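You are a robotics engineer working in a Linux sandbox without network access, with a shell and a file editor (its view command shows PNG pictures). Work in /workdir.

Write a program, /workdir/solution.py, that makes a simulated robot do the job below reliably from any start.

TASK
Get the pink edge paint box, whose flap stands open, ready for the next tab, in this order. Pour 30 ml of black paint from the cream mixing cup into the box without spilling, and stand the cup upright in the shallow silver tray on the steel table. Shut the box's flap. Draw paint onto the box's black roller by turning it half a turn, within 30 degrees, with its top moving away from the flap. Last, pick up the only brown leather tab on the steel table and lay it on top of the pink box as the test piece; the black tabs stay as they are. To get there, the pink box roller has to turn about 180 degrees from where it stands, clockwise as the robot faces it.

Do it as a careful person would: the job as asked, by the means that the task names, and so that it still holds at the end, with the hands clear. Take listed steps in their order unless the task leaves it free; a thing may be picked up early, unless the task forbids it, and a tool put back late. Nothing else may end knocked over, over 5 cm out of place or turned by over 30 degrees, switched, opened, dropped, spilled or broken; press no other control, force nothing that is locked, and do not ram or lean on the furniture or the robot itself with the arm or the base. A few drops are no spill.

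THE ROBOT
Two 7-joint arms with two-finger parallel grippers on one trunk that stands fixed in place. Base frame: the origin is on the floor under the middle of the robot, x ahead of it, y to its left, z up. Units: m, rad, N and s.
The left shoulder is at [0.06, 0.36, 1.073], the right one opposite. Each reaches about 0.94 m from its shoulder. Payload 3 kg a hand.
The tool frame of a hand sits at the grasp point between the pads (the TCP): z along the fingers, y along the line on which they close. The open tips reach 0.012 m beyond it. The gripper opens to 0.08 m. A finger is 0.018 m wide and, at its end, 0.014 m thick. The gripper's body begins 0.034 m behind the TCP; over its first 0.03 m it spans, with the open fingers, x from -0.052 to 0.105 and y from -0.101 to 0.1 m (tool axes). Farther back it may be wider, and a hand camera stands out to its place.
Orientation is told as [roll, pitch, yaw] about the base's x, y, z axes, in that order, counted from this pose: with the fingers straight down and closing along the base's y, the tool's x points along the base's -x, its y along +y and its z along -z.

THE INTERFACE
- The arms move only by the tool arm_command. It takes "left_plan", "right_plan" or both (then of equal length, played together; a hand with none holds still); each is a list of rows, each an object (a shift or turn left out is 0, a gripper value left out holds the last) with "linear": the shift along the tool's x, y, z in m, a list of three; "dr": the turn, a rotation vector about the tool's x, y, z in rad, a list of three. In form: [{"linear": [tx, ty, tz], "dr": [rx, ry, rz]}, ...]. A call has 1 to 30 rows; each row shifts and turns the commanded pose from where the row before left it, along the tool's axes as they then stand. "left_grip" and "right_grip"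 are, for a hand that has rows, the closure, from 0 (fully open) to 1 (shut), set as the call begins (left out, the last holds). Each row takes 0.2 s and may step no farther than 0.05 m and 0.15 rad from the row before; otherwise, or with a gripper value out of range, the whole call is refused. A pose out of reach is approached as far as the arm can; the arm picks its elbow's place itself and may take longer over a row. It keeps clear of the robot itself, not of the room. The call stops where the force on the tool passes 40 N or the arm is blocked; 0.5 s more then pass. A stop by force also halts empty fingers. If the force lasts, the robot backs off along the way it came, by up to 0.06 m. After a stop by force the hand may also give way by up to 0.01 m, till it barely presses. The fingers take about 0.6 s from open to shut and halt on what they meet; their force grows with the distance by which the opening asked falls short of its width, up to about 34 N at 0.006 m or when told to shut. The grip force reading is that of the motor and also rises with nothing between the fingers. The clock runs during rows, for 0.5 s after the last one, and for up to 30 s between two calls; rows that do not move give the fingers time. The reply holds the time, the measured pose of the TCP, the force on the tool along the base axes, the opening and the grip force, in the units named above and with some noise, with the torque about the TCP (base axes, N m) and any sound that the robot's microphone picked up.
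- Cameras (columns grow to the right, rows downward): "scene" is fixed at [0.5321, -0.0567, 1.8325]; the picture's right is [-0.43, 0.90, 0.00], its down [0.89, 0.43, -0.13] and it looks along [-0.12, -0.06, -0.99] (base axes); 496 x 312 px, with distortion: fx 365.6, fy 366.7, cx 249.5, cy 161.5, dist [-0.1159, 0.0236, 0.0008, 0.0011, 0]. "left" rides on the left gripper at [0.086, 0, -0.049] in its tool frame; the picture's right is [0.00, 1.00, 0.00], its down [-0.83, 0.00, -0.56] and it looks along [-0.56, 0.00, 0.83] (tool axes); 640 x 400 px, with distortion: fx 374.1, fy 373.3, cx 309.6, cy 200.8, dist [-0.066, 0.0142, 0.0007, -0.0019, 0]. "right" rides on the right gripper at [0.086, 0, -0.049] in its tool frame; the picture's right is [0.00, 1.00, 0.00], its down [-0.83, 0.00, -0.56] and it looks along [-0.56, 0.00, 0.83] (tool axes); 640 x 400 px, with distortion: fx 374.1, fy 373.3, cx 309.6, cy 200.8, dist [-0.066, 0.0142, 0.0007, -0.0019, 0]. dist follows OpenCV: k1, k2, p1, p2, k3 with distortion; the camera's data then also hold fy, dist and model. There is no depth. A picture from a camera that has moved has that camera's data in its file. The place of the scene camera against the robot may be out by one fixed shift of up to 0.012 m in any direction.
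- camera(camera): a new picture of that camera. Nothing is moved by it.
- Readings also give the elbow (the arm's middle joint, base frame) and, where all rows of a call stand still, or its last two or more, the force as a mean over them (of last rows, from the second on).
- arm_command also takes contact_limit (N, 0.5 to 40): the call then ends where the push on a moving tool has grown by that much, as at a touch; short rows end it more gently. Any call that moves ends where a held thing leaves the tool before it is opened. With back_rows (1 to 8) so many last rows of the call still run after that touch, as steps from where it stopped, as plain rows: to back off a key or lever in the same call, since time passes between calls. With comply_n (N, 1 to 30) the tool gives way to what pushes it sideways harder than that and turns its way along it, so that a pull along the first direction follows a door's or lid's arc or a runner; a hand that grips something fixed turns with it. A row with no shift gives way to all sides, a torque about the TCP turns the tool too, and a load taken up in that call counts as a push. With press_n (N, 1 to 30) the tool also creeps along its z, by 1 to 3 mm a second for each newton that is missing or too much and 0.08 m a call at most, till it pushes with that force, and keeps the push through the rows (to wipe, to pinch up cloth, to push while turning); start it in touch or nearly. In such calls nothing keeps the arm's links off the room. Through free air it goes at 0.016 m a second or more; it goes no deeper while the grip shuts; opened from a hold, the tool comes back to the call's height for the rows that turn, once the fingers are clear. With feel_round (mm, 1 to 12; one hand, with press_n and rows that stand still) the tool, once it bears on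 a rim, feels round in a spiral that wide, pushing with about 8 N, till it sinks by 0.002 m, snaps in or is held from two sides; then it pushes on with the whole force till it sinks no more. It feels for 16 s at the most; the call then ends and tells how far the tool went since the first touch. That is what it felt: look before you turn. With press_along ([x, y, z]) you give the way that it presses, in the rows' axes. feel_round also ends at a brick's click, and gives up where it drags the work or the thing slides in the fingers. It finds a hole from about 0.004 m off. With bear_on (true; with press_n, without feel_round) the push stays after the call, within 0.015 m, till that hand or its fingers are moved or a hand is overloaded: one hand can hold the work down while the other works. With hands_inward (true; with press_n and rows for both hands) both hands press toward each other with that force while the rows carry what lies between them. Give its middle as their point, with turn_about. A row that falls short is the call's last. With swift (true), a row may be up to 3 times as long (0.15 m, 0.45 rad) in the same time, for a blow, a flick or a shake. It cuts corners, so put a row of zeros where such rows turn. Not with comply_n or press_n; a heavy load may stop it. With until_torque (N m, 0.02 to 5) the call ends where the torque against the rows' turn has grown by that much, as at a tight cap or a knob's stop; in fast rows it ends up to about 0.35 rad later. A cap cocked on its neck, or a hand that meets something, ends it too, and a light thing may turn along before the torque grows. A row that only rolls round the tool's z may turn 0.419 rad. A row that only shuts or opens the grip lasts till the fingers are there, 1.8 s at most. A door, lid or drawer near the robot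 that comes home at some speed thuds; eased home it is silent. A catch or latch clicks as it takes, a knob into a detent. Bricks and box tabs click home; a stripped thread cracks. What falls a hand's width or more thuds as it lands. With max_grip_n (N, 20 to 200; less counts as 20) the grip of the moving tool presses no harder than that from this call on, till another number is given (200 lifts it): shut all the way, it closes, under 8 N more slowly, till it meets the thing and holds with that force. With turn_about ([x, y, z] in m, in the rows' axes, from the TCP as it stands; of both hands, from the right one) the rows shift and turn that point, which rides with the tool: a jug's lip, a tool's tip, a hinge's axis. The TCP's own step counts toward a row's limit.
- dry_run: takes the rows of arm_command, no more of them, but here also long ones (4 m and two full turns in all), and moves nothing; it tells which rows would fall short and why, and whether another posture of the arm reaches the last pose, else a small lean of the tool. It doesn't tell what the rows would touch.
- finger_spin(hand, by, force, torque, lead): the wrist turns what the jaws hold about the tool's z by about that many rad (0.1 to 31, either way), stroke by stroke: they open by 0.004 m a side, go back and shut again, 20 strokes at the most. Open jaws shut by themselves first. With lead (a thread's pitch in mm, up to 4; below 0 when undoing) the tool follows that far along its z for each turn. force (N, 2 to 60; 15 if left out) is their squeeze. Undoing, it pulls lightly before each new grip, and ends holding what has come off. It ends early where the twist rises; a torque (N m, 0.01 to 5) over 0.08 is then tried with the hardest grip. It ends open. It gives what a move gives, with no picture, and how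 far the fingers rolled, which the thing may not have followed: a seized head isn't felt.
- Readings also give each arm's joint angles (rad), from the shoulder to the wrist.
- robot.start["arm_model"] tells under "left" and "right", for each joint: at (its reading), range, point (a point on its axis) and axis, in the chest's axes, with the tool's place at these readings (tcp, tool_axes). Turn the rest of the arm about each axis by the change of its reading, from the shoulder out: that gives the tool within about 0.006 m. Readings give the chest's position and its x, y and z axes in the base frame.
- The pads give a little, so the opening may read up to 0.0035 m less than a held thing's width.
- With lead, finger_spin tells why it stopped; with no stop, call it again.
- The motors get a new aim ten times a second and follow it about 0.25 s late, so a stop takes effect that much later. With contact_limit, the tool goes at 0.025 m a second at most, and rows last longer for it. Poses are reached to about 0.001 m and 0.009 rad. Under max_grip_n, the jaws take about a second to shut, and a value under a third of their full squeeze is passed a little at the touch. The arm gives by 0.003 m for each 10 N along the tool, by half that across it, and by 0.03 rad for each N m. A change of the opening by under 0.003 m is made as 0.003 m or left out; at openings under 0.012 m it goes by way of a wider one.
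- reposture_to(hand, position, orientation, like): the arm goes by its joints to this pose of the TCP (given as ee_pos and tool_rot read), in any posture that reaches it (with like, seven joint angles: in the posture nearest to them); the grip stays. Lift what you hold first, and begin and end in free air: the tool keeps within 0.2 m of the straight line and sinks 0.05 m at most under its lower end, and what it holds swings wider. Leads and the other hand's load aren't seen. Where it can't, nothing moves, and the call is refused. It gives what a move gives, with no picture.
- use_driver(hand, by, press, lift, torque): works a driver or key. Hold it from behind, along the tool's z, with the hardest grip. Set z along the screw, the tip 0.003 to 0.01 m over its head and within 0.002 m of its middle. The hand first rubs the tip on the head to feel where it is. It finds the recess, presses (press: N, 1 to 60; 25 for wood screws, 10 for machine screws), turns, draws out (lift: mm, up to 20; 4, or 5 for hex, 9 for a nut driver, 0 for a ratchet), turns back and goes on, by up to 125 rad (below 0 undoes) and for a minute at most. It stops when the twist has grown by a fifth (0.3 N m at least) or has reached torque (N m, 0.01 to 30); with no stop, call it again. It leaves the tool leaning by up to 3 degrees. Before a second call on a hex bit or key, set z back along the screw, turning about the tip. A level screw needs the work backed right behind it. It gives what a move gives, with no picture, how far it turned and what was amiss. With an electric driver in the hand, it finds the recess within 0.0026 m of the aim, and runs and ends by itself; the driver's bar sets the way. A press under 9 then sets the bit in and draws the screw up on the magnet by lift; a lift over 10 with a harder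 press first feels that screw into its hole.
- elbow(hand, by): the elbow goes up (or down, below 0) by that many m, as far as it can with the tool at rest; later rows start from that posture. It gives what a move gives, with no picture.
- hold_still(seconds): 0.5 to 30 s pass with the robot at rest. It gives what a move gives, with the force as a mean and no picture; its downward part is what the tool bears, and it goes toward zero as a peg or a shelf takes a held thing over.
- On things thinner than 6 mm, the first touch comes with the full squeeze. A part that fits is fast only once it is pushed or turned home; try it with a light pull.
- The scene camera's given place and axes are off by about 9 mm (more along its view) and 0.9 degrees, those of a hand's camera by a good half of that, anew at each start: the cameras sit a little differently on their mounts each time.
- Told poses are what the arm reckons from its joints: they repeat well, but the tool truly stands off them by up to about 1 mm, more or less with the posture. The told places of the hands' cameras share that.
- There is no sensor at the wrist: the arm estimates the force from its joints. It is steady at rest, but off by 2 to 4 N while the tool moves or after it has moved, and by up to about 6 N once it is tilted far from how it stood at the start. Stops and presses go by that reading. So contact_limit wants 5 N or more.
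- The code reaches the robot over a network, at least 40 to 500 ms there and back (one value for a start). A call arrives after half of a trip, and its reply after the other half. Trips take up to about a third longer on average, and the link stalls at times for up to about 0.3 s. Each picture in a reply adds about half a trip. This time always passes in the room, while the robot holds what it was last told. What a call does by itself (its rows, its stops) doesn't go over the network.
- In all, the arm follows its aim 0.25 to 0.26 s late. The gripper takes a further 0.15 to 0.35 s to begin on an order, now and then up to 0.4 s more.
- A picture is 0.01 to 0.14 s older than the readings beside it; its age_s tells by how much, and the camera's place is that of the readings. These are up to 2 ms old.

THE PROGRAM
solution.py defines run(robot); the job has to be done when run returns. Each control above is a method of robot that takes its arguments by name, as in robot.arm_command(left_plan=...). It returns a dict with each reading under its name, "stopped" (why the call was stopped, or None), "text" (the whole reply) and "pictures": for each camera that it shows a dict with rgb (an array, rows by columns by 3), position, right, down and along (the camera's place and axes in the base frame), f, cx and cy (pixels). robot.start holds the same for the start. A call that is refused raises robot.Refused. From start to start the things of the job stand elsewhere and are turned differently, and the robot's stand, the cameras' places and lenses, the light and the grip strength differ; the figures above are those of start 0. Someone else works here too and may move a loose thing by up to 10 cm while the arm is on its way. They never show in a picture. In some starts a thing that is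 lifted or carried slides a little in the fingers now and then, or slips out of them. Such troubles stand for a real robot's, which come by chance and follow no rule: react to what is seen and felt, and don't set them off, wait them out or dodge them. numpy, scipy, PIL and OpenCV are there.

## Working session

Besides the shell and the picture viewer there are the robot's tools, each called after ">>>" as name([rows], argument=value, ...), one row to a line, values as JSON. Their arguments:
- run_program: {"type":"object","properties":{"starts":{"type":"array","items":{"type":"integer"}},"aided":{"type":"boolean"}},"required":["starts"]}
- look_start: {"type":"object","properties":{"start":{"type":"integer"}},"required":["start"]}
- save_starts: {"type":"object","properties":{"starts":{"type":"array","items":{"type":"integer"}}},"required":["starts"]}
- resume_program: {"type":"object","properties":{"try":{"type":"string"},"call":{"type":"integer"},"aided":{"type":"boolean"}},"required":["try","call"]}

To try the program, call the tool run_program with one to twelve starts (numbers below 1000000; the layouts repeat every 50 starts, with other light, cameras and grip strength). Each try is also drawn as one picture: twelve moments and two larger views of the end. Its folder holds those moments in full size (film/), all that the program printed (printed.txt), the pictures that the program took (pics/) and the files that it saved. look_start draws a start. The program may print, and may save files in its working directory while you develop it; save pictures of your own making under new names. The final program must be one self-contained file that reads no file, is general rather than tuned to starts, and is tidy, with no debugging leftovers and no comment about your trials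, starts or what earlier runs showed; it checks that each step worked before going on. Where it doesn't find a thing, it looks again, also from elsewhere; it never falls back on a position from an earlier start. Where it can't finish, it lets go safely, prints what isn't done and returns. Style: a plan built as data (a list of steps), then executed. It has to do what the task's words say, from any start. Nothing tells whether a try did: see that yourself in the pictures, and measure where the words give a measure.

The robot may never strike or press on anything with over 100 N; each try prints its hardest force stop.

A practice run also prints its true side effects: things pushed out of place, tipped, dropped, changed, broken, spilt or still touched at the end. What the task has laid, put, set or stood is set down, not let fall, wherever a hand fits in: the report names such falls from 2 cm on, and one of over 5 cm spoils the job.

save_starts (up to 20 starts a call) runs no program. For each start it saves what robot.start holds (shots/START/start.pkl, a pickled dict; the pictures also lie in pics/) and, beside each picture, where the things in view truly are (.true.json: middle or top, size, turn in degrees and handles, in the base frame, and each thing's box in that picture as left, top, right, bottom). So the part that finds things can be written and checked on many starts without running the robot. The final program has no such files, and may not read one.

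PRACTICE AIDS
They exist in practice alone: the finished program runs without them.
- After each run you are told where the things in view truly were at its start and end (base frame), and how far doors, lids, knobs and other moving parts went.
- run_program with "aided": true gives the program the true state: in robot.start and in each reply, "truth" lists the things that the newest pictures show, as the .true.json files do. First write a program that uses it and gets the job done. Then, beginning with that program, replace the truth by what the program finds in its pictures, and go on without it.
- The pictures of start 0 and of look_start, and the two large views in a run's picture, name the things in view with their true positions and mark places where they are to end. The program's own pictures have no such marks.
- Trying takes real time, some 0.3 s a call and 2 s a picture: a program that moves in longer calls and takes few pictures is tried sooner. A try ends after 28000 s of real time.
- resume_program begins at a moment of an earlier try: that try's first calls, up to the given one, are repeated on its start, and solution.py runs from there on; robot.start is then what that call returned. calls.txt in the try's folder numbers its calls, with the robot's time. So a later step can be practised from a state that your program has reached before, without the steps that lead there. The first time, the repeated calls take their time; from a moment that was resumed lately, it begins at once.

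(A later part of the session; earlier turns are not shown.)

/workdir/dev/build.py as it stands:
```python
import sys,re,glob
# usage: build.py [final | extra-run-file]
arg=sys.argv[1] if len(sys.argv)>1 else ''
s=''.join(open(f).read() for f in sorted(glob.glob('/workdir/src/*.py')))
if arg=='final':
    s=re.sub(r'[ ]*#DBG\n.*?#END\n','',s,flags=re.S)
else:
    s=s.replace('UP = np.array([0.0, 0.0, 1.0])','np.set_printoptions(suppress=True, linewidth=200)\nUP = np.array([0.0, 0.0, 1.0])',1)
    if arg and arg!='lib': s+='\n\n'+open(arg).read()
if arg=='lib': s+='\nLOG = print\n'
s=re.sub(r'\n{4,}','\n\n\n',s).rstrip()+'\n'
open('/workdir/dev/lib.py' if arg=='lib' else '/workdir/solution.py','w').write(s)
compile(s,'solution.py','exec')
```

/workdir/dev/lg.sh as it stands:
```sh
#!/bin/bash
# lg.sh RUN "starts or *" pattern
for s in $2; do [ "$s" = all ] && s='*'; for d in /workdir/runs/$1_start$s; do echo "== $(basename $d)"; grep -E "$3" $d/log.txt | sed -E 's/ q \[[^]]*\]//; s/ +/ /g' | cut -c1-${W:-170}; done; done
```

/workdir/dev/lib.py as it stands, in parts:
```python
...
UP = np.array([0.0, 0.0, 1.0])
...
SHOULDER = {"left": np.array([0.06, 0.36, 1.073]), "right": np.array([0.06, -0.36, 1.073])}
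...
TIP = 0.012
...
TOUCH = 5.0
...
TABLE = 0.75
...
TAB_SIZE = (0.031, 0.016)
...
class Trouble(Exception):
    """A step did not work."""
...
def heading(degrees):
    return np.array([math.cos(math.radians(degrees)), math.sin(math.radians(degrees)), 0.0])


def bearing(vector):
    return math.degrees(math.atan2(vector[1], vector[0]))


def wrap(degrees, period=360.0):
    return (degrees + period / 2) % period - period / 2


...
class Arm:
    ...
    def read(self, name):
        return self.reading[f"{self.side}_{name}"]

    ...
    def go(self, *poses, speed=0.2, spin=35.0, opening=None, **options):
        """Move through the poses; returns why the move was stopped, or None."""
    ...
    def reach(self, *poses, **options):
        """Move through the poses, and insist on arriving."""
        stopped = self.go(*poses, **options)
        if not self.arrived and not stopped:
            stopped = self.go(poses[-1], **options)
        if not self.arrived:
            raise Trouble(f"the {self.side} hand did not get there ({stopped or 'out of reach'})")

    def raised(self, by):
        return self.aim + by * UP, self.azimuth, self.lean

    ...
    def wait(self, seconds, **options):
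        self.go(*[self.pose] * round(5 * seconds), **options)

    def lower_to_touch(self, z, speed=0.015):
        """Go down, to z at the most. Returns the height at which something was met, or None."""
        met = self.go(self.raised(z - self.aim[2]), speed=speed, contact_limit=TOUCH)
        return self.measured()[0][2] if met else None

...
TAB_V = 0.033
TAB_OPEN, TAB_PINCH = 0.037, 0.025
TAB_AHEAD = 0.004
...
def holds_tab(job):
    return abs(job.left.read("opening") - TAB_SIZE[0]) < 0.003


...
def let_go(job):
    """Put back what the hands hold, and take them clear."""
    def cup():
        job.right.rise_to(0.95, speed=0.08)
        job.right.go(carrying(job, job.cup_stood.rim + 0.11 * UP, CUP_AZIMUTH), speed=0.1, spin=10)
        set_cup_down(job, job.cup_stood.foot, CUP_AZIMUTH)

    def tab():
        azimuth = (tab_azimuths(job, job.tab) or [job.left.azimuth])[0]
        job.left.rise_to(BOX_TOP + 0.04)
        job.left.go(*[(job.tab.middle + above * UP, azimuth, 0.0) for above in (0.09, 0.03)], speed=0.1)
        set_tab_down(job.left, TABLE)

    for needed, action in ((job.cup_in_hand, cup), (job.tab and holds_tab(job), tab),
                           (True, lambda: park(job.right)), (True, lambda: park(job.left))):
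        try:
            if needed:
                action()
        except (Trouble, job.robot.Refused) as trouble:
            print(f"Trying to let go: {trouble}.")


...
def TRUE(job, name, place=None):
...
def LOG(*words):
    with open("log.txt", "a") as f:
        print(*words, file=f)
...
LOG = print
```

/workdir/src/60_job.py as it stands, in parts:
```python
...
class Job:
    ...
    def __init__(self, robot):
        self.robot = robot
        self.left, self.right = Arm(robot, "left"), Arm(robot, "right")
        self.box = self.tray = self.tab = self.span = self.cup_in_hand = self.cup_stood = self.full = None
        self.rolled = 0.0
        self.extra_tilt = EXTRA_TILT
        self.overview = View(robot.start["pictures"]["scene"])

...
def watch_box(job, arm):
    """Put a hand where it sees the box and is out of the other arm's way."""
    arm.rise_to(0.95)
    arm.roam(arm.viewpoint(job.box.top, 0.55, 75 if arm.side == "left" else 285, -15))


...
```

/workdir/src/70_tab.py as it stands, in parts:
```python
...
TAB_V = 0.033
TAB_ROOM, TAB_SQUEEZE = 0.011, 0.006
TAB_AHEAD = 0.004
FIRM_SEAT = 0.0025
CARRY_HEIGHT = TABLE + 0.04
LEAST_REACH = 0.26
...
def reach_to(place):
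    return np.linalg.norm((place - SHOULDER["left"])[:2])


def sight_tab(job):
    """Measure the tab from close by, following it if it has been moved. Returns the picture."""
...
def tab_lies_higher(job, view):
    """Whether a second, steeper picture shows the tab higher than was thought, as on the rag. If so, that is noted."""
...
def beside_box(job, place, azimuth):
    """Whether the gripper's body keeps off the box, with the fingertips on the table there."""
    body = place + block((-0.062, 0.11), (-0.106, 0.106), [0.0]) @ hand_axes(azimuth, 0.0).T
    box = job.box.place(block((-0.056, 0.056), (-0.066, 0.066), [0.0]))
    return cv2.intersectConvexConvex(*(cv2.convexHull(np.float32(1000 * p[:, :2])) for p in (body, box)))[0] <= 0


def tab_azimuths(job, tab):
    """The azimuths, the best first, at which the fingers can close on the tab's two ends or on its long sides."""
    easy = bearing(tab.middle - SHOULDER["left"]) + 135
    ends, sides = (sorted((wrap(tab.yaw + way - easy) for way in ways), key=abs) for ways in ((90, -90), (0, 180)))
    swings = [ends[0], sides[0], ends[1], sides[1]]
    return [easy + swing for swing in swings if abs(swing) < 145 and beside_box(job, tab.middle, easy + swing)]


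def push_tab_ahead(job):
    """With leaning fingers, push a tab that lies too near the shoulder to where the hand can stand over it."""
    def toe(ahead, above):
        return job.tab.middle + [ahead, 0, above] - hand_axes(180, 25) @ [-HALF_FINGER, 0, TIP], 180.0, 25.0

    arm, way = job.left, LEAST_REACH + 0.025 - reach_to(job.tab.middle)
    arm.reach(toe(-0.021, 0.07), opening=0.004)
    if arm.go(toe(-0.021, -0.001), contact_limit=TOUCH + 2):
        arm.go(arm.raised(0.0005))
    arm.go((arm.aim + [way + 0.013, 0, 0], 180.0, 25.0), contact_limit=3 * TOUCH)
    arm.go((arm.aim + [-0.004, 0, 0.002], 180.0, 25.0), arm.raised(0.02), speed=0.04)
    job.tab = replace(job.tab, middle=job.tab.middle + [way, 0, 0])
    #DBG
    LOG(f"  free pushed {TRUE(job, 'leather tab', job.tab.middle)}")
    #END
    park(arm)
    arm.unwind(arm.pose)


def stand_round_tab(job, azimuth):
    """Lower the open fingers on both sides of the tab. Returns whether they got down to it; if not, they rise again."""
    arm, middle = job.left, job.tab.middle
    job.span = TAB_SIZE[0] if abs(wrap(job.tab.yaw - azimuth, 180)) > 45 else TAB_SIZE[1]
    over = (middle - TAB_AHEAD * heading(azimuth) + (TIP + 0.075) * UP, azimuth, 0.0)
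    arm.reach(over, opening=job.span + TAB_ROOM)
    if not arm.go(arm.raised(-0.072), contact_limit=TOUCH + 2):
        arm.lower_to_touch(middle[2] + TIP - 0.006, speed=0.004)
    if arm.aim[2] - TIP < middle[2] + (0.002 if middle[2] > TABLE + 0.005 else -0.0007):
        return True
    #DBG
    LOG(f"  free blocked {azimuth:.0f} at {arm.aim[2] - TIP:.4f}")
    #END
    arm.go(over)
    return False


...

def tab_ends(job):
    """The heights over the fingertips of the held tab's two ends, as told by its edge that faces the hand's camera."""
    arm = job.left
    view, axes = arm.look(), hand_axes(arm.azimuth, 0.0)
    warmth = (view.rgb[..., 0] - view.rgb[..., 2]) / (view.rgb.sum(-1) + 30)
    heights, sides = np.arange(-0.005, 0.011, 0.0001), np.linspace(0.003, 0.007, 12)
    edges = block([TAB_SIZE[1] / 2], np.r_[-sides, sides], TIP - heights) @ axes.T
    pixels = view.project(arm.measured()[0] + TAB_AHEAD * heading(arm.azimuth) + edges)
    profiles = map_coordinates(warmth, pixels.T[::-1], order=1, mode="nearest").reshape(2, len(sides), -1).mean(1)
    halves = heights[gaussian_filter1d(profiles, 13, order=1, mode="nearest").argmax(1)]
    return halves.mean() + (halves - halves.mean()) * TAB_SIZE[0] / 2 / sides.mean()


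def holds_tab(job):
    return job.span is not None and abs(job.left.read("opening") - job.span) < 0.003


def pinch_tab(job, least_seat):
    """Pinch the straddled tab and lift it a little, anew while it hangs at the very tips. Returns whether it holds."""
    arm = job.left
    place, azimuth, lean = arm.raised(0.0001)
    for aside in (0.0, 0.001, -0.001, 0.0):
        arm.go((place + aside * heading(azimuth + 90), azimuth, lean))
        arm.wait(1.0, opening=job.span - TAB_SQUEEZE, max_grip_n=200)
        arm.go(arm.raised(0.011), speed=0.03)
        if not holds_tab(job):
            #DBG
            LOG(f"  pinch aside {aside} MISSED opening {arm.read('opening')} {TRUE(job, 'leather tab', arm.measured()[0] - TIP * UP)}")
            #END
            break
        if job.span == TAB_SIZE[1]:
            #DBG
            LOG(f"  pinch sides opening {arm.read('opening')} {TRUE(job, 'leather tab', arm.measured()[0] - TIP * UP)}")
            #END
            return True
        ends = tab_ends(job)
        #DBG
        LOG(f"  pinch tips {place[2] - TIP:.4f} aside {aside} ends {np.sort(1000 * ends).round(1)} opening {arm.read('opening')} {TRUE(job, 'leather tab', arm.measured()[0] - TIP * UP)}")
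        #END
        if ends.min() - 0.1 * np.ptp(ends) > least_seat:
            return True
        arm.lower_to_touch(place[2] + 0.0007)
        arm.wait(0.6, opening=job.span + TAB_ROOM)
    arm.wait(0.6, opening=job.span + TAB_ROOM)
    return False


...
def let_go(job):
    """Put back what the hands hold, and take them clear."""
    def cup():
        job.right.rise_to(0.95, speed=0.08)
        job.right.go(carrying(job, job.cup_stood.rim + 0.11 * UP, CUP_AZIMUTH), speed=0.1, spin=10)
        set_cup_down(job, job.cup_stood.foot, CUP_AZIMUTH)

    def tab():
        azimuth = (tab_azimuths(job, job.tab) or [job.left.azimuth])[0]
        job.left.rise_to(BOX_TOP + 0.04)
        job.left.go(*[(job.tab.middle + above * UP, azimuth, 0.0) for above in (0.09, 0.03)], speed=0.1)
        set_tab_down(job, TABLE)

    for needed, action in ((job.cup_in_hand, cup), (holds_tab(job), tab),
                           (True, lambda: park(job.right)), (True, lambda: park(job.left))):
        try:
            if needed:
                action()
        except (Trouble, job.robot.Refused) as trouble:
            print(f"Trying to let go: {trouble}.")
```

>>> run_program(starts=[34,3], aided=true)

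```text
start 34: the program ran to its end; ended at 113 s after 65 calls; force stops 0; side effects: none; picture: runs/036_start34/film.png
truly, at the start (base frame, m): mixing cup middle [0.609, -0.253, 0.795], turned -85.0 degrees; edge paint box middle [0.46, -0.194, 0.788], turned -95.0 degrees; drying tray middle [0.8, -0.245, 0.758], turned 0.0 degrees; pink paint box flap middle [0.46, -0.195, 0.838], turned to 115.0 degrees (shut 0.0, open 115.0); pink box roller middle [0.458, -0.224, 0.794], turned to 0.0 degrees (shut 0.0, open 360.0); leather tab middle [0.577, 0.29, 0.751], turned 159.0 degrees; wiping rag middle [0.536, 0.143, 0.76], its own corners [[0.457, 0.187, 0.759], [0.462, 0.091, 0.762], [0.61, 0.07, 0.757], [0.602, 0.163, 0.76]], 39% lying open; leather tab middle [0.619, 0.042, 0.758], turned 1.0 degrees; leather tab middle [0.672, 0.04, 0.758], turned -68.0 degrees; leather tab middle [0.599, 0.076, 0.751], turned -45.0 degrees; leather tab middle [0.645, 0.03, 0.758], turned -39.0 degrees; leather tab middle [0.661, 0.04, 0.756], turned 33.0 degrees; leather tab middle [0.739, 0.077, 0.758], turned -51.0 degrees; leather tab middle [0.626, 0.047, 0.753], turned 3.0 degrees; leather tab middle [0.722, 0.063, 0.756], turned -4.0 degrees; leather tab middle [0.616, 0.032, 0.756], turned -33.0 degrees
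truly, at the end (base frame, m): mixing cup middle [0.609, -0.253, 0.795], turned -85.0 degrees; edge paint box middle [0.46, -0.194, 0.788], turned -95.0 degrees; drying tray middle [0.8, -0.245, 0.758], turned 0.0 degrees; pink paint box flap middle [0.46, -0.195, 0.838], turned to 115.0 degrees (shut 0.0, open 115.0); pink box roller middle [0.458, -0.224, 0.794], turned to 0.0 degrees (shut 0.0, open 360.0); leather tab middle [0.582, 0.29, 0.758], turned -179.0 degrees; wiping rag middle [0.536, 0.143, 0.76], its own corners [[0.457, 0.187, 0.759], [0.462, 0.091, 0.762], [0.61, 0.07, 0.757], [0.602, 0.163, 0.76]], 39% lying open; round bamboo stand middle [0.474, -0.198, 0.759], turned -90.0 degrees
truly, parts that move: pink paint box flap turns from 0 (shut) to 115 (open) degrees: 115 at the start, 115 to 115 on the way, 115 at the end; pink box roller turns from 0 (shut) to 360 (open) degrees: 0 at the start, 0 to 0 on the way, 0 at the end
Trying to pinches: the brown tab is not to be seen.
Not done: pinches.

start 3: the program ran to its end; ended at 182 s after 112 calls; force stops 0; side effects: none; picture: runs/036_start3/film.png
truly, at the start (base frame, m): mixing cup middle [0.719, -0.224, 0.795], turned -3.0 degrees; edge paint box middle [0.36, -0.194, 0.788], turned -95.0 degrees; drying tray middle [0.892, -0.215, 0.758], turned 80.0 degrees; pink paint box flap middle [0.36, -0.195, 0.838], turned to 115.0 degrees (shut 0.0, open 115.0); pink box roller middle [0.358, -0.224, 0.794], turned to 0.0 degrees (shut 0.0, open 360.0); leather tab middle [0.627, -0.015, 0.762], turned 18.0 degrees; leather tab middle [0.639, -0.011, 0.761], turned 20.0 degrees; leather tab middle [0.639, 0.019, 0.759], turned -7.0 degrees; leather tab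 middle [0.611, 0.001, 0.757], turned -78.0 degrees; leather tab middle [0.598, 0.026, 0.756], turned 18.0 degrees; leather tab middle [0.652, -0.004, 0.76], turned -21.0 degrees; leather tab middle [0.641, -0.027, 0.759], turned -39.0 degrees; leather tab middle [0.572, 0.04, 0.758], turned -68.0 degrees; leather tab middle [0.584, 0.014, 0.755], turned -13.0 degrees; leather tab middle [0.661, -0.031, 0.762], turned -12.0 degrees; leather tab middle [0.561, 0.01, 0.757], turned 51.0 degrees
truly, at the end (base frame, m): mixing cup middle [0.719, -0.224, 0.795], turned -3.0 degrees; edge paint box middle [0.36, -0.194, 0.788], turned -95.0 degrees; drying tray middle [0.892, -0.215, 0.758], turned 80.0 degrees; pink paint box flap middle [0.36, -0.195, 0.838], turned to 115.0 degrees (shut 0.0, open 115.0); pink box roller middle [0.358, -0.224, 0.794], turned to 0.0 degrees (shut 0.0, open 360.0); leather tab middle [0.404, 0.295, 0.758], turned 114.0 degrees; wiping rag middle [0.436, 0.143, 0.76], its own corners [[0.357, 0.187, 0.759], [0.362, 0.091, 0.762], [0.51, 0.07, 0.757], [0.502, 0.163, 0.76]], 39% lying open; round bamboo stand middle [0.374, -0.198, 0.759], turned -90.0 degrees
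truly, parts that move: pink paint box flap turns from 0 (shut) to 115 (open) degrees: 115 at the start, 115 to 115 on the way, 115 at the end; pink box roller turns from 0 (shut) to 360 (open) degrees: 0 at the start, 0 to 0 on the way, 0 at the end
Trying to pinches: the brown tab is not to be seen.
Not done: pinches.
```

```bash
cd /workdir && W=200 dev/lg.sh 036 all "^V"
```

```text
== 036_start3
== 036_start34
```

```bash
cd /workdir && for s in 34 3; do grep -E "^  tab |^l " runs/036_start$s/log.txt | awk '/^  tab /{print} /^l /{ for(i=1;i<=NF;i++) if($i=="op") printf "%s ", $(i+1)}' | cut -c1-200; echo; done
```

```text
0.08 0.08 0.08 0.08 0.08 0.08 0.08   tab [0.5778 0.2904 0.752 ] 158 TRUE err [0.8 0.4 1. ] yaw 159.0 tilt 0
0.0275 0.0275 0.0275 0.0275 0.0144 0.0144 0.0144 0.0144 0.0275 0.0275 0.0275 0.0275   tab [0.5784 0.2905 0.752 ] 156 TRUE err [1.4 0.5 1. ] yaw 157.0 tilt 0
0.0333 0.0333 0.0333 0.0333 0.0141 0.0141 0.0016 0.0016 0.0336 0.0336 0.0336 0.0336 0.0336 0.0336 0.0336 0.0336 0.0336 0.0336 0.0336 0.0336 0.0336 0.0336 0.0336 0.0336 

0.08 0.08 0.08 0.08 0.08 0.08 0.08   tab [0.3786 0.2567 0.752 ] -174 TRUE err [0.6 0.7 1. ] yaw -174.0 tilt 0
0.0268 0.0268 0.0268 0.0268 0.0144 0.0144 0.0144 0.0144 0.0264 0.0264 0.0264 0.0264   tab [0.3786 0.2561 0.752 ] -175 TRUE err [0.6 0.1 1. ] yaw -174.0 tilt 0
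0.0336 0.0336 0.0336 0.0332 0.0148 0.0148 0.0148 0.0148 0.0336 0.0336 0.0336 0.0336   tab [0.3837 0.2594 0.752 ] -149 TRUE err [0.7 0.4 1. ] yaw -149.0 tilt 0
0.0388 0.0388 0.0388 0.0388 0.0 0.0 0.0 0.0 0.038 0.038 0.038 0.038   tab [0.3862 0.2677 0.752 ] 146 TRUE err [ 0.2 -0.3  1. ] yaw 146.0 tilt 0
0.0408 0.0408 0.0408 0.0408 0.028 0.028 0.028 0.028 0.0408 0.0408 0.0408 0.0408   tab [0.3867 0.2681 0.752 ] 151 TRUE err [0.7 0.1 1. ] yaw 151.0 tilt 0
0.0268 0.0268 0.0268 0.0268 0.014 0.014 0.0 0.0 0.0272 0.0272 0.0272 0.0272   tab [0.3891 0.2804 0.752 ] 162 TRUE err [0.1 0.4 1. ] yaw 162.0 tilt 180
0.034 0.034 0.034 0.034 0.0 0.0 0.0 0.0 0.034 0.034 0.034 0.034 0.034 0.034 0.034 0.034 0.034 0.034 0.034 
```

```bash
cd /workdir && python - <<'E'
p='src/70_tab.py'; s=open(p).read()
def rep(a,b):
    global s
    assert s.count(a)>=1,a
    s=s.replace(a,b)
def between(a,b,new):
    global s
    i=s.index(a); j=s.index(b,i)
    s=s[:i]+new+s[j:]
rep("TAB_ROOM, TAB_SQUEEZE = 0.011, 0.006","TAB_OPEN, TAB_PINCH = 0.042, 0.025")
between("def tab_azimuths","def push_tab_ahead",'''def tab_azimuths(job, tab, twist=0.0):
    """The azimuths, the best first, at which the fingers close on the tab's two ends, or twisted from there."""
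    easy = bearing(tab.middle - SHOULDER["left"]) + 135
    swings = sorted((wrap(tab.yaw + side + twist - easy) for side in (90, -90)), key=abs)
    return [easy + swing for swing in swings if abs(swing) < 145 and beside_box(job, tab.middle, easy + swing)]


''')
between("def stand_round_tab","def tab_ends",'''def stand_round_tab(job, twist=0.0, opening=TAB_OPEN, ahead=TAB_AHEAD):
    """Lower the open fingers on both sides of the tab. Returns whether they got down to it; if not, they rise again."""
    arm, middle = job.left, job.tab.middle
    for azimuth in tab_azimuths(job, job.tab, twist)[:1]:
        over = (middle - ahead * heading(azimuth) + (TIP + 0.075) * UP, azimuth, 0.0)
        arm.reach(over, opening=opening)
        if not arm.go(arm.raised(-0.072), contact_limit=TOUCH + 2):
            arm.lower_to_touch(middle[2] + TIP - 0.006, speed=0.004)
        if arm.aim[2] - TIP < middle[2] + (0.002 if middle[2] > TABLE + 0.005 else -0.0007):
            return True
        #DBG
        LOG(f"  free blocked {azimuth:.0f} twist {twist} at {arm.aim[2] - TIP:.4f}")
        #END
        arm.go(over)
    return False


def turn_tab_clear(job):
    """Feel for a way in which the fingers have room, and turn the tab's ends there. Returns whether there is one."""
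    arm = job.left
    twist = next((twist for twist in (45, -45, 90, 22, -22, 68, -68) if stand_round_tab(job, twist)), None)
    if twist is None:
        return False
    arm.go(arm.raised(0.075))
    if not stand_round_tab(job, 90, TAB_SIZE[1] + 0.009, 0.0):
        return False
    place, azimuth, lean = arm.raised(0.0003)
    swings = np.linspace(0, twist + math.copysign(FORK_PLAY, twist), 6)
    free = all(beside_box(job, place, azimuth + swing) for swing in swings)
    if free:
        arm.go(*[(place, azimuth, lean)] * 4, opening=TAB_SIZE[1] + 0.003)
        arm.go((place, azimuth + swings[-1], lean), spin=20)
        arm.wait(0.6, opening=TAB_SIZE[1] + 0.007)
        job.tab = replace(job.tab, yaw=job.tab.yaw + twist)
    arm.go(arm.raised(0.02), speed=0.04)
    #DBG
    LOG(f"  free turned by {twist} {TRUE(job, 'leather tab', job.tab.middle)}")
    #END
    return free


def straddle_tab(job):
    """Find the tab and stand the fingertips at its two ends, making room for them if need be."""
    for _ in range(5):
        view = sight_tab(job)
        if reach_to(job.tab.middle) < LEAST_REACH:
            push_tab_ahead(job)
        elif stand_round_tab(job):
            return
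        elif not tab_lies_higher(job, view) and not turn_tab_clear(job):
            break
    job.tab = None
    raise Trouble("the fingers find no room round the tab")


''')
rep("TAB_AHEAD = 0.004\n","TAB_AHEAD = 0.004\nFORK_PLAY = 11.0\n")
rep('''return job.span is not None and abs(job.left.read("opening") - job.span) < 0.003''','''return abs(job.left.read("opening") - TAB_SIZE[0]) < 0.003''')
rep("job.span - TAB_SQUEEZE","TAB_PINCH")
rep("job.span + TAB_ROOM","TAB_OPEN")
between("        if job.span == TAB_SIZE[1]:","        ends = tab_ends(job)","")
rep("(holds_tab(job), tab)","(job.tab and holds_tab(job), tab)")
open(p,'w').write(s)
p='src/60_job.py'; s=open(p).read()
rep("self.tab = self.span = ","self.tab = ")
open(p,'w').write(s)
E
grep -n "span" src/*; cat > dev/x_tab.py <<'E'
def shut(job): job.box = replace(job.box)
PLAN = [PLAN[0], PLAN[1], ("watch", lambda job: watch_box(job, job.right), 1), PLAN[5], PLAN[7]]
E
python dev/build.py dev/x_tab.py
```

```text
(no output)
```

>>> run_program(starts=[14,6,16], aided=true)

```text
start 14: the program ran to its end; ended at 154 s after 77 calls; force stops 1, the hardest at 40 N; side effects: none; picture: runs/037_start14/film.png
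truly, at the start (base frame, m): mixing cup middle [0.59, -0.18, 0.795], turned -90.0 degrees; edge paint box middle [0.41, -0.144, 0.788], turned -95.0 degrees; drying tray middle [0.75, -0.195, 0.758], turned 0.0 degrees; pink paint box flap middle [0.41, -0.145, 0.838], turned to 115.0 degrees (shut 0.0, open 115.0); pink box roller middle [0.408, -0.174, 0.794], turned to 0.0 degrees (shut 0.0, open 360.0); leather tab middle [0.375, 0.105, 0.751], turned 131.0 degrees; leather tab middle [0.569, 0.092, 0.758], turned 1.0 degrees; leather tab middle [0.566, 0.082, 0.756], turned -33.0 degrees; leather tab middle [0.559, 0.073, 0.757], turned 5.0 degrees; leather tab middle [0.595, 0.08, 0.758], turned -39.0 degrees; leather tab middle [0.549, 0.126, 0.751], turned -45.0 degrees; leather tab middle [0.532, 0.08, 0.754], turned 33.0 degrees; leather tab middle [0.558, 0.051, 0.758], turned -36.0 degrees; leather tab middle [0.576, 0.096, 0.753], turned 3.0 degrees; leather tab middle [0.564, 0.055, 0.757], turned 11.0 degrees; wiping rag middle [0.486, 0.193, 0.76], its own corners [[0.407, 0.237, 0.759], [0.412, 0.141, 0.762], [0.56, 0.12, 0.757], [0.552, 0.213, 0.76]], 39% lying open
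truly, at the end (base frame, m): mixing cup middle [0.59, -0.18, 0.795], turned -90.0 degrees; edge paint box middle [0.411, -0.144, 0.788], turned -95.0 degrees; drying tray middle [0.75, -0.195, 0.758], turned 0.0 degrees; pink paint box flap middle [0.414, -0.103, 0.807], turned to -0.0 degrees (shut 0.0, open 115.0); pink box roller middle [0.408, -0.174, 0.794], turned to -0.0 degrees (shut 0.0, open 360.0); leather tab middle [0.414, -0.106, 0.809], turned 175.0 degrees; wiping rag middle [0.486, 0.193, 0.76], its own corners [[0.407, 0.237, 0.759], [0.412, 0.141, 0.762], [0.56, 0.12, 0.757], [0.552, 0.213, 0.76]], 39% lying open; leather tab middle [0.549, 0.126, 0.751], turned -45.0 degrees
truly, parts that move: pink paint box flap turns from 0 (shut) to 115 (open) degrees: 115 at the start, -0 to 115 on the way, -0 at the end; pink box roller turns from 0 (shut) to 360 (open) degrees: 0 at the start, 0 to 0 on the way, -0 at the end
Done.

start 6: the program ran to its end; ended at 145 s after 83 calls; force stops 0; side effects: none; picture: runs/037_start6/film.png
truly, at the start (base frame, m): mixing cup middle [0.44, -0.13, 0.795], turned -90.0 degrees; edge paint box middle [0.26, -0.094, 0.788], turned -95.0 degrees; drying tray middle [0.81, -0.133, 0.758], turned 2.0 degrees; pink paint box flap middle [0.26, -0.095, 0.838], turned to 115.0 degrees (shut 0.0, open 115.0); pink box roller middle [0.258, -0.124, 0.794], turned to 0.0 degrees (shut 0.0, open 360.0); leather tab middle [0.278, 0.14, 0.751], turned 106.0 degrees; leather tab middle [0.501, 0.022, 0.759], turned -5.0 degrees; leather tab middle [0.449, 0.031, 0.76], turned 13.0 degrees; leather tab middle [0.527, 0.085, 0.762], turned 18.0 degrees; leather tab middle [0.471,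 0.044, 0.757], turned 57.0 degrees; leather tab middle [0.515, 0.023, 0.759], turned -22.0 degrees; leather tab middle [0.518, 0.061, 0.757], turned 41.0 degrees; leather tab middle [0.447, 0.059, 0.757], turned -40.0 degrees; leather tab middle [0.528, 0.039, 0.758], turned -19.0 degrees; leather tab middle [0.459, 0.051, 0.755], turned -27.0 degrees; leather tab middle [0.479, 0.082, 0.755], turned 1.0 degrees
truly, at the end (base frame, m): mixing cup middle [0.44, -0.13, 0.795], turned -90.0 degrees; edge paint box middle [0.261, -0.094, 0.788], turned -95.0 degrees; drying tray middle [0.81, -0.133, 0.758], turned 2.0 degrees; pink paint box flap middle [0.264, -0.052, 0.807], turned to -0.0 degrees (shut 0.0, open 115.0); pink box roller middle [0.258, -0.124, 0.794], turned to 0.0 degrees (shut 0.0, open 360.0); leather tab middle [0.263, -0.058, 0.809], turned 176.0 degrees; wiping rag middle [0.336, 0.243, 0.76], its own corners [[0.257, 0.287, 0.759], [0.262, 0.191, 0.762], [0.41, 0.17, 0.757], [0.402, 0.263, 0.76]], 39% lying open; leather tab middle [0.539, 0.177, 0.758], turned -51.0 degrees; leather tab middle [0.399, 0.176, 0.751], turned -45.0 degrees; leather tab middle [0.522, 0.163, 0.756], turned -4.0 degrees; leather tab middle [0.554, 0.187, 0.752], turned -19.0 degrees; leather tab middle [0.419, 0.142, 0.758], turned 1.0 degrees; leather tab middle [0.472, 0.14, 0.758], turned -68.0 degrees; leather tab middle [0.494, 0.148, 0.754], turned 14.0 degrees; leather tab middle [0.461, 0.14, 0.756], turned 33.0 degrees; leather tab middle [0.566, 0.174, 0.756], turned -36.0 degrees
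truly, parts that move: pink paint box flap turns from 0 (shut) to 115 (open) degrees: 115 at the start, -0 to 115 on the way, -0 at the end; pink box roller turns from 0 (shut) to 360 (open) degrees: 0 at the start, 0 to 0 on the way, 0 at the end
Done.

start 16: the program ran to its end; ended at 141 s after 87 calls; force stops 0; side effects: none; picture: runs/037_start16/film.png
truly, at the start (base frame, m): mixing cup middle [0.606, -0.215, 0.795], turned 45.0 degrees; edge paint box middle [0.41, -0.144, 0.788], turned -95.0 degrees; drying tray middle [0.92, -0.16, 0.758], turned 123.0 degrees; pink paint box flap middle [0.41, -0.145, 0.838], turned to 115.0 degrees (shut 0.0, open 115.0); pink box roller middle [0.408, -0.174, 0.794], turned to 0.0 degrees (shut 0.0, open 360.0); leather tab middle [0.596, 0.24, 0.751], turned 160.0 degrees; leather tab middle [0.396, 0.064, 0.751], turned -66.0 degrees; leather tab middle [0.42, 0.053, 0.751], turned -68.0 degrees; leather tab middle [0.374, 0.057, 0.751], turned -88.0 degrees; leather tab middle [0.471, -0.025, 0.76], turned -30.0 degrees; leather tab middle [0.491, 0.006, 0.758], turned 54.0 degrees; leather tab middle [0.39, -0.018, 0.751], turned -58.0 degrees; leather tab middle [0.512, 0.008, 0.761], turned -64.0 degrees; leather tab middle [0.476, -0.002, 0.754], turned 37.0 degrees; leather tab middle [0.497, 0.064, 0.753], turned -79.0 degrees; leather tab middle [0.489, 0.078, 0.751], turned -40.0 degrees
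truly, at the end (base frame, m): mixing cup middle [0.606, -0.215, 0.795], turned 45.0 degrees; edge paint box middle [0.41, -0.144, 0.788], turned -94.0 degrees; drying tray middle [0.92, -0.16, 0.758], turned 123.0 degrees; pink paint box flap middle [0.413, -0.102, 0.807], turned to -0.0 degrees (shut 0.0, open 115.0); pink box roller middle [0.408, -0.174, 0.794], turned to 0.0 degrees (shut 0.0, open 360.0); leather tab middle [0.413, -0.108, 0.809], turned -4.0 degrees; wiping rag middle [0.486, 0.193, 0.76], its own corners [[0.407, 0.237, 0.759], [0.412, 0.141, 0.762], [0.56, 0.121, 0.757], [0.553, 0.213, 0.76]], 40% lying open; leather tab middle [0.549, 0.125, 0.751], turned -45.0 degrees; leather tab middle [0.489, 0.078, 0.751], turned -40.0 degrees
truly, parts that move: pink paint box flap turns from 0 (shut) to 115 (open) degrees: 115 at the start, -0 to 115 on the way, -0 at the end; pink box roller turns from 0 (shut) to 360 (open) degrees: 0 at the start, 0 to 0 on the way, 0 at the end
Done.
```

```bash
cd /workdir && W=135 dev/lg.sh 037 all "STEP lay|^  tab |^  pinch|^  free|^  laid|^  carried|UNW|MISS None|40 N"
```

```text
== 037_start14
STEP lay the brown tab on the box
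 tab [0.375 0.1054 0.752 ] 131 TRUE err [-0. 0.4 1. ] yaw 131.0 tilt 0
 free blocked 41 twist 0.0 at 0.7521
 free? [0.3747 0.1052 0.7508] TRUE err [-0.3 0.2 -0.2] yaw 131.0 tilt 0
l t=94.8 [0.3752 0.1053 0.758 ] az 131 ln 0.0 err [-0.1 0.3 4.2] 0.3 F [-2.2, 2.4, 3.4] op 0.0242 MISS stopped in row 9 (left hand): th
 free turned by 45 TRUE err [-1. 0.4 1. ] yaw 175.0 tilt 0
 tab [0.3759 0.1057 0.752 ] 175 TRUE err [-0.1 0.7 1. ] yaw 175.0 tilt 0
 pinch tips 0.7505 aside 0.0 ends [2.2 2.8] opening 0.03 TRUE err [-0.4 -3.7 -1.6] yaw 175.0 tilt 1
 pinch tips 0.7505 aside 0.001 ends [4.4 4.7] opening 0.03 TRUE err [-0.4 -3.4 -3.7] yaw 175.0 tilt 1
 carried TRUE err [-0.7 -3.5 -3.9] yaw 176.0 tilt 1
 laid TRUE err [-0.3 -0.4 1. ] yaw 175.0 tilt 0
== 037_start16
STEP lay the brown tab on the box
 tab [0.5959 0.2412 0.752 ] 159 TRUE err [-0.1 1.2 1. ] yaw 160.0 tilt 0
 free blocked 69 twist 0.0 at 0.7554
 free? [0.5959 0.2411 0.7517] TRUE err [-0.1 1.1 0.7] yaw 160.0 tilt 0
 free blocked 114 twist 45 at 0.7548
 free turned by -45 TRUE err [-0.1 0.2 1. ] yaw 116.0 tilt 0
 tab [0.5951 0.2414 0.752 ] 116 TRUE err [-0.9 0.4 1. ] yaw 116.0 tilt 0
 pinch tips 0.7502 aside 0.0 ends [2.4 2.7] opening 0.0304 TRUE err [ 3.3 2.6 -3.8] yaw 116.0 tilt 1
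 pinch tips 0.7502 aside 0.001 ends [1.2 5.3] opening 0.0299 TRUE err [ 3.6 1.7 -4.7] yaw 116.0 tilt 8
 pinch tips 0.7502 aside -0.001 ends [3.5 4.4] opening 0.0306 TRUE err [ 3.3 2.1 -5.6] yaw 116.0 tilt 2
 carried TRUE err [-0.2 -3.9 -5.3] yaw -4.0 tilt 2
 laid TRUE err [0.4 1. 1. ] yaw -4.0 tilt 0
== 037_start6
STEP lay the brown tab on the box
 tab [0.2794 0.1403 0.752 ] 107 TRUE err [1.4 0.3 1. ] yaw 106.0 tilt 0
 free blocked 17 twist 0.0 at 0.7522
 free? [0.2792 0.1404 0.7516] TRUE err [1.2 0.4 0.6] yaw 106.0 tilt 0
 free turned by 45 TRUE err [0.4 0.3 1. ] yaw 153.0 tilt 0
 tab [0.2802 0.1411 0.752 ] 153 TRUE err [1.2 1.1 1. ] yaw 153.0 tilt 0
 pinch tips 0.7503 aside 0.0 ends [1.5 6.2] opening 0.03 TRUE err [-1. -2.6 -3.8] yaw 153.0 tilt 9
 pinch tips 0.7503 aside 0.001 ends [2.3 2.9] opening 0.0303 TRUE err [-1.9 -2.9 -3.7] yaw 153.0 tilt 1
 pinch tips 0.7503 aside -0.001 ends [3.1 8.4] opening 0.03 TRUE err [-1.2 -3.1 -6. ] yaw 153.0 tilt 9
 carried TRUE err [-0.4 -3.6 -5.8] yaw 176.0 tilt 9
 laid TRUE err [1.3 0.5 1. ] yaw 176.0 tilt 0
```

```bash
cd /workdir && python dev/build.py
```

```text
(no output)
```

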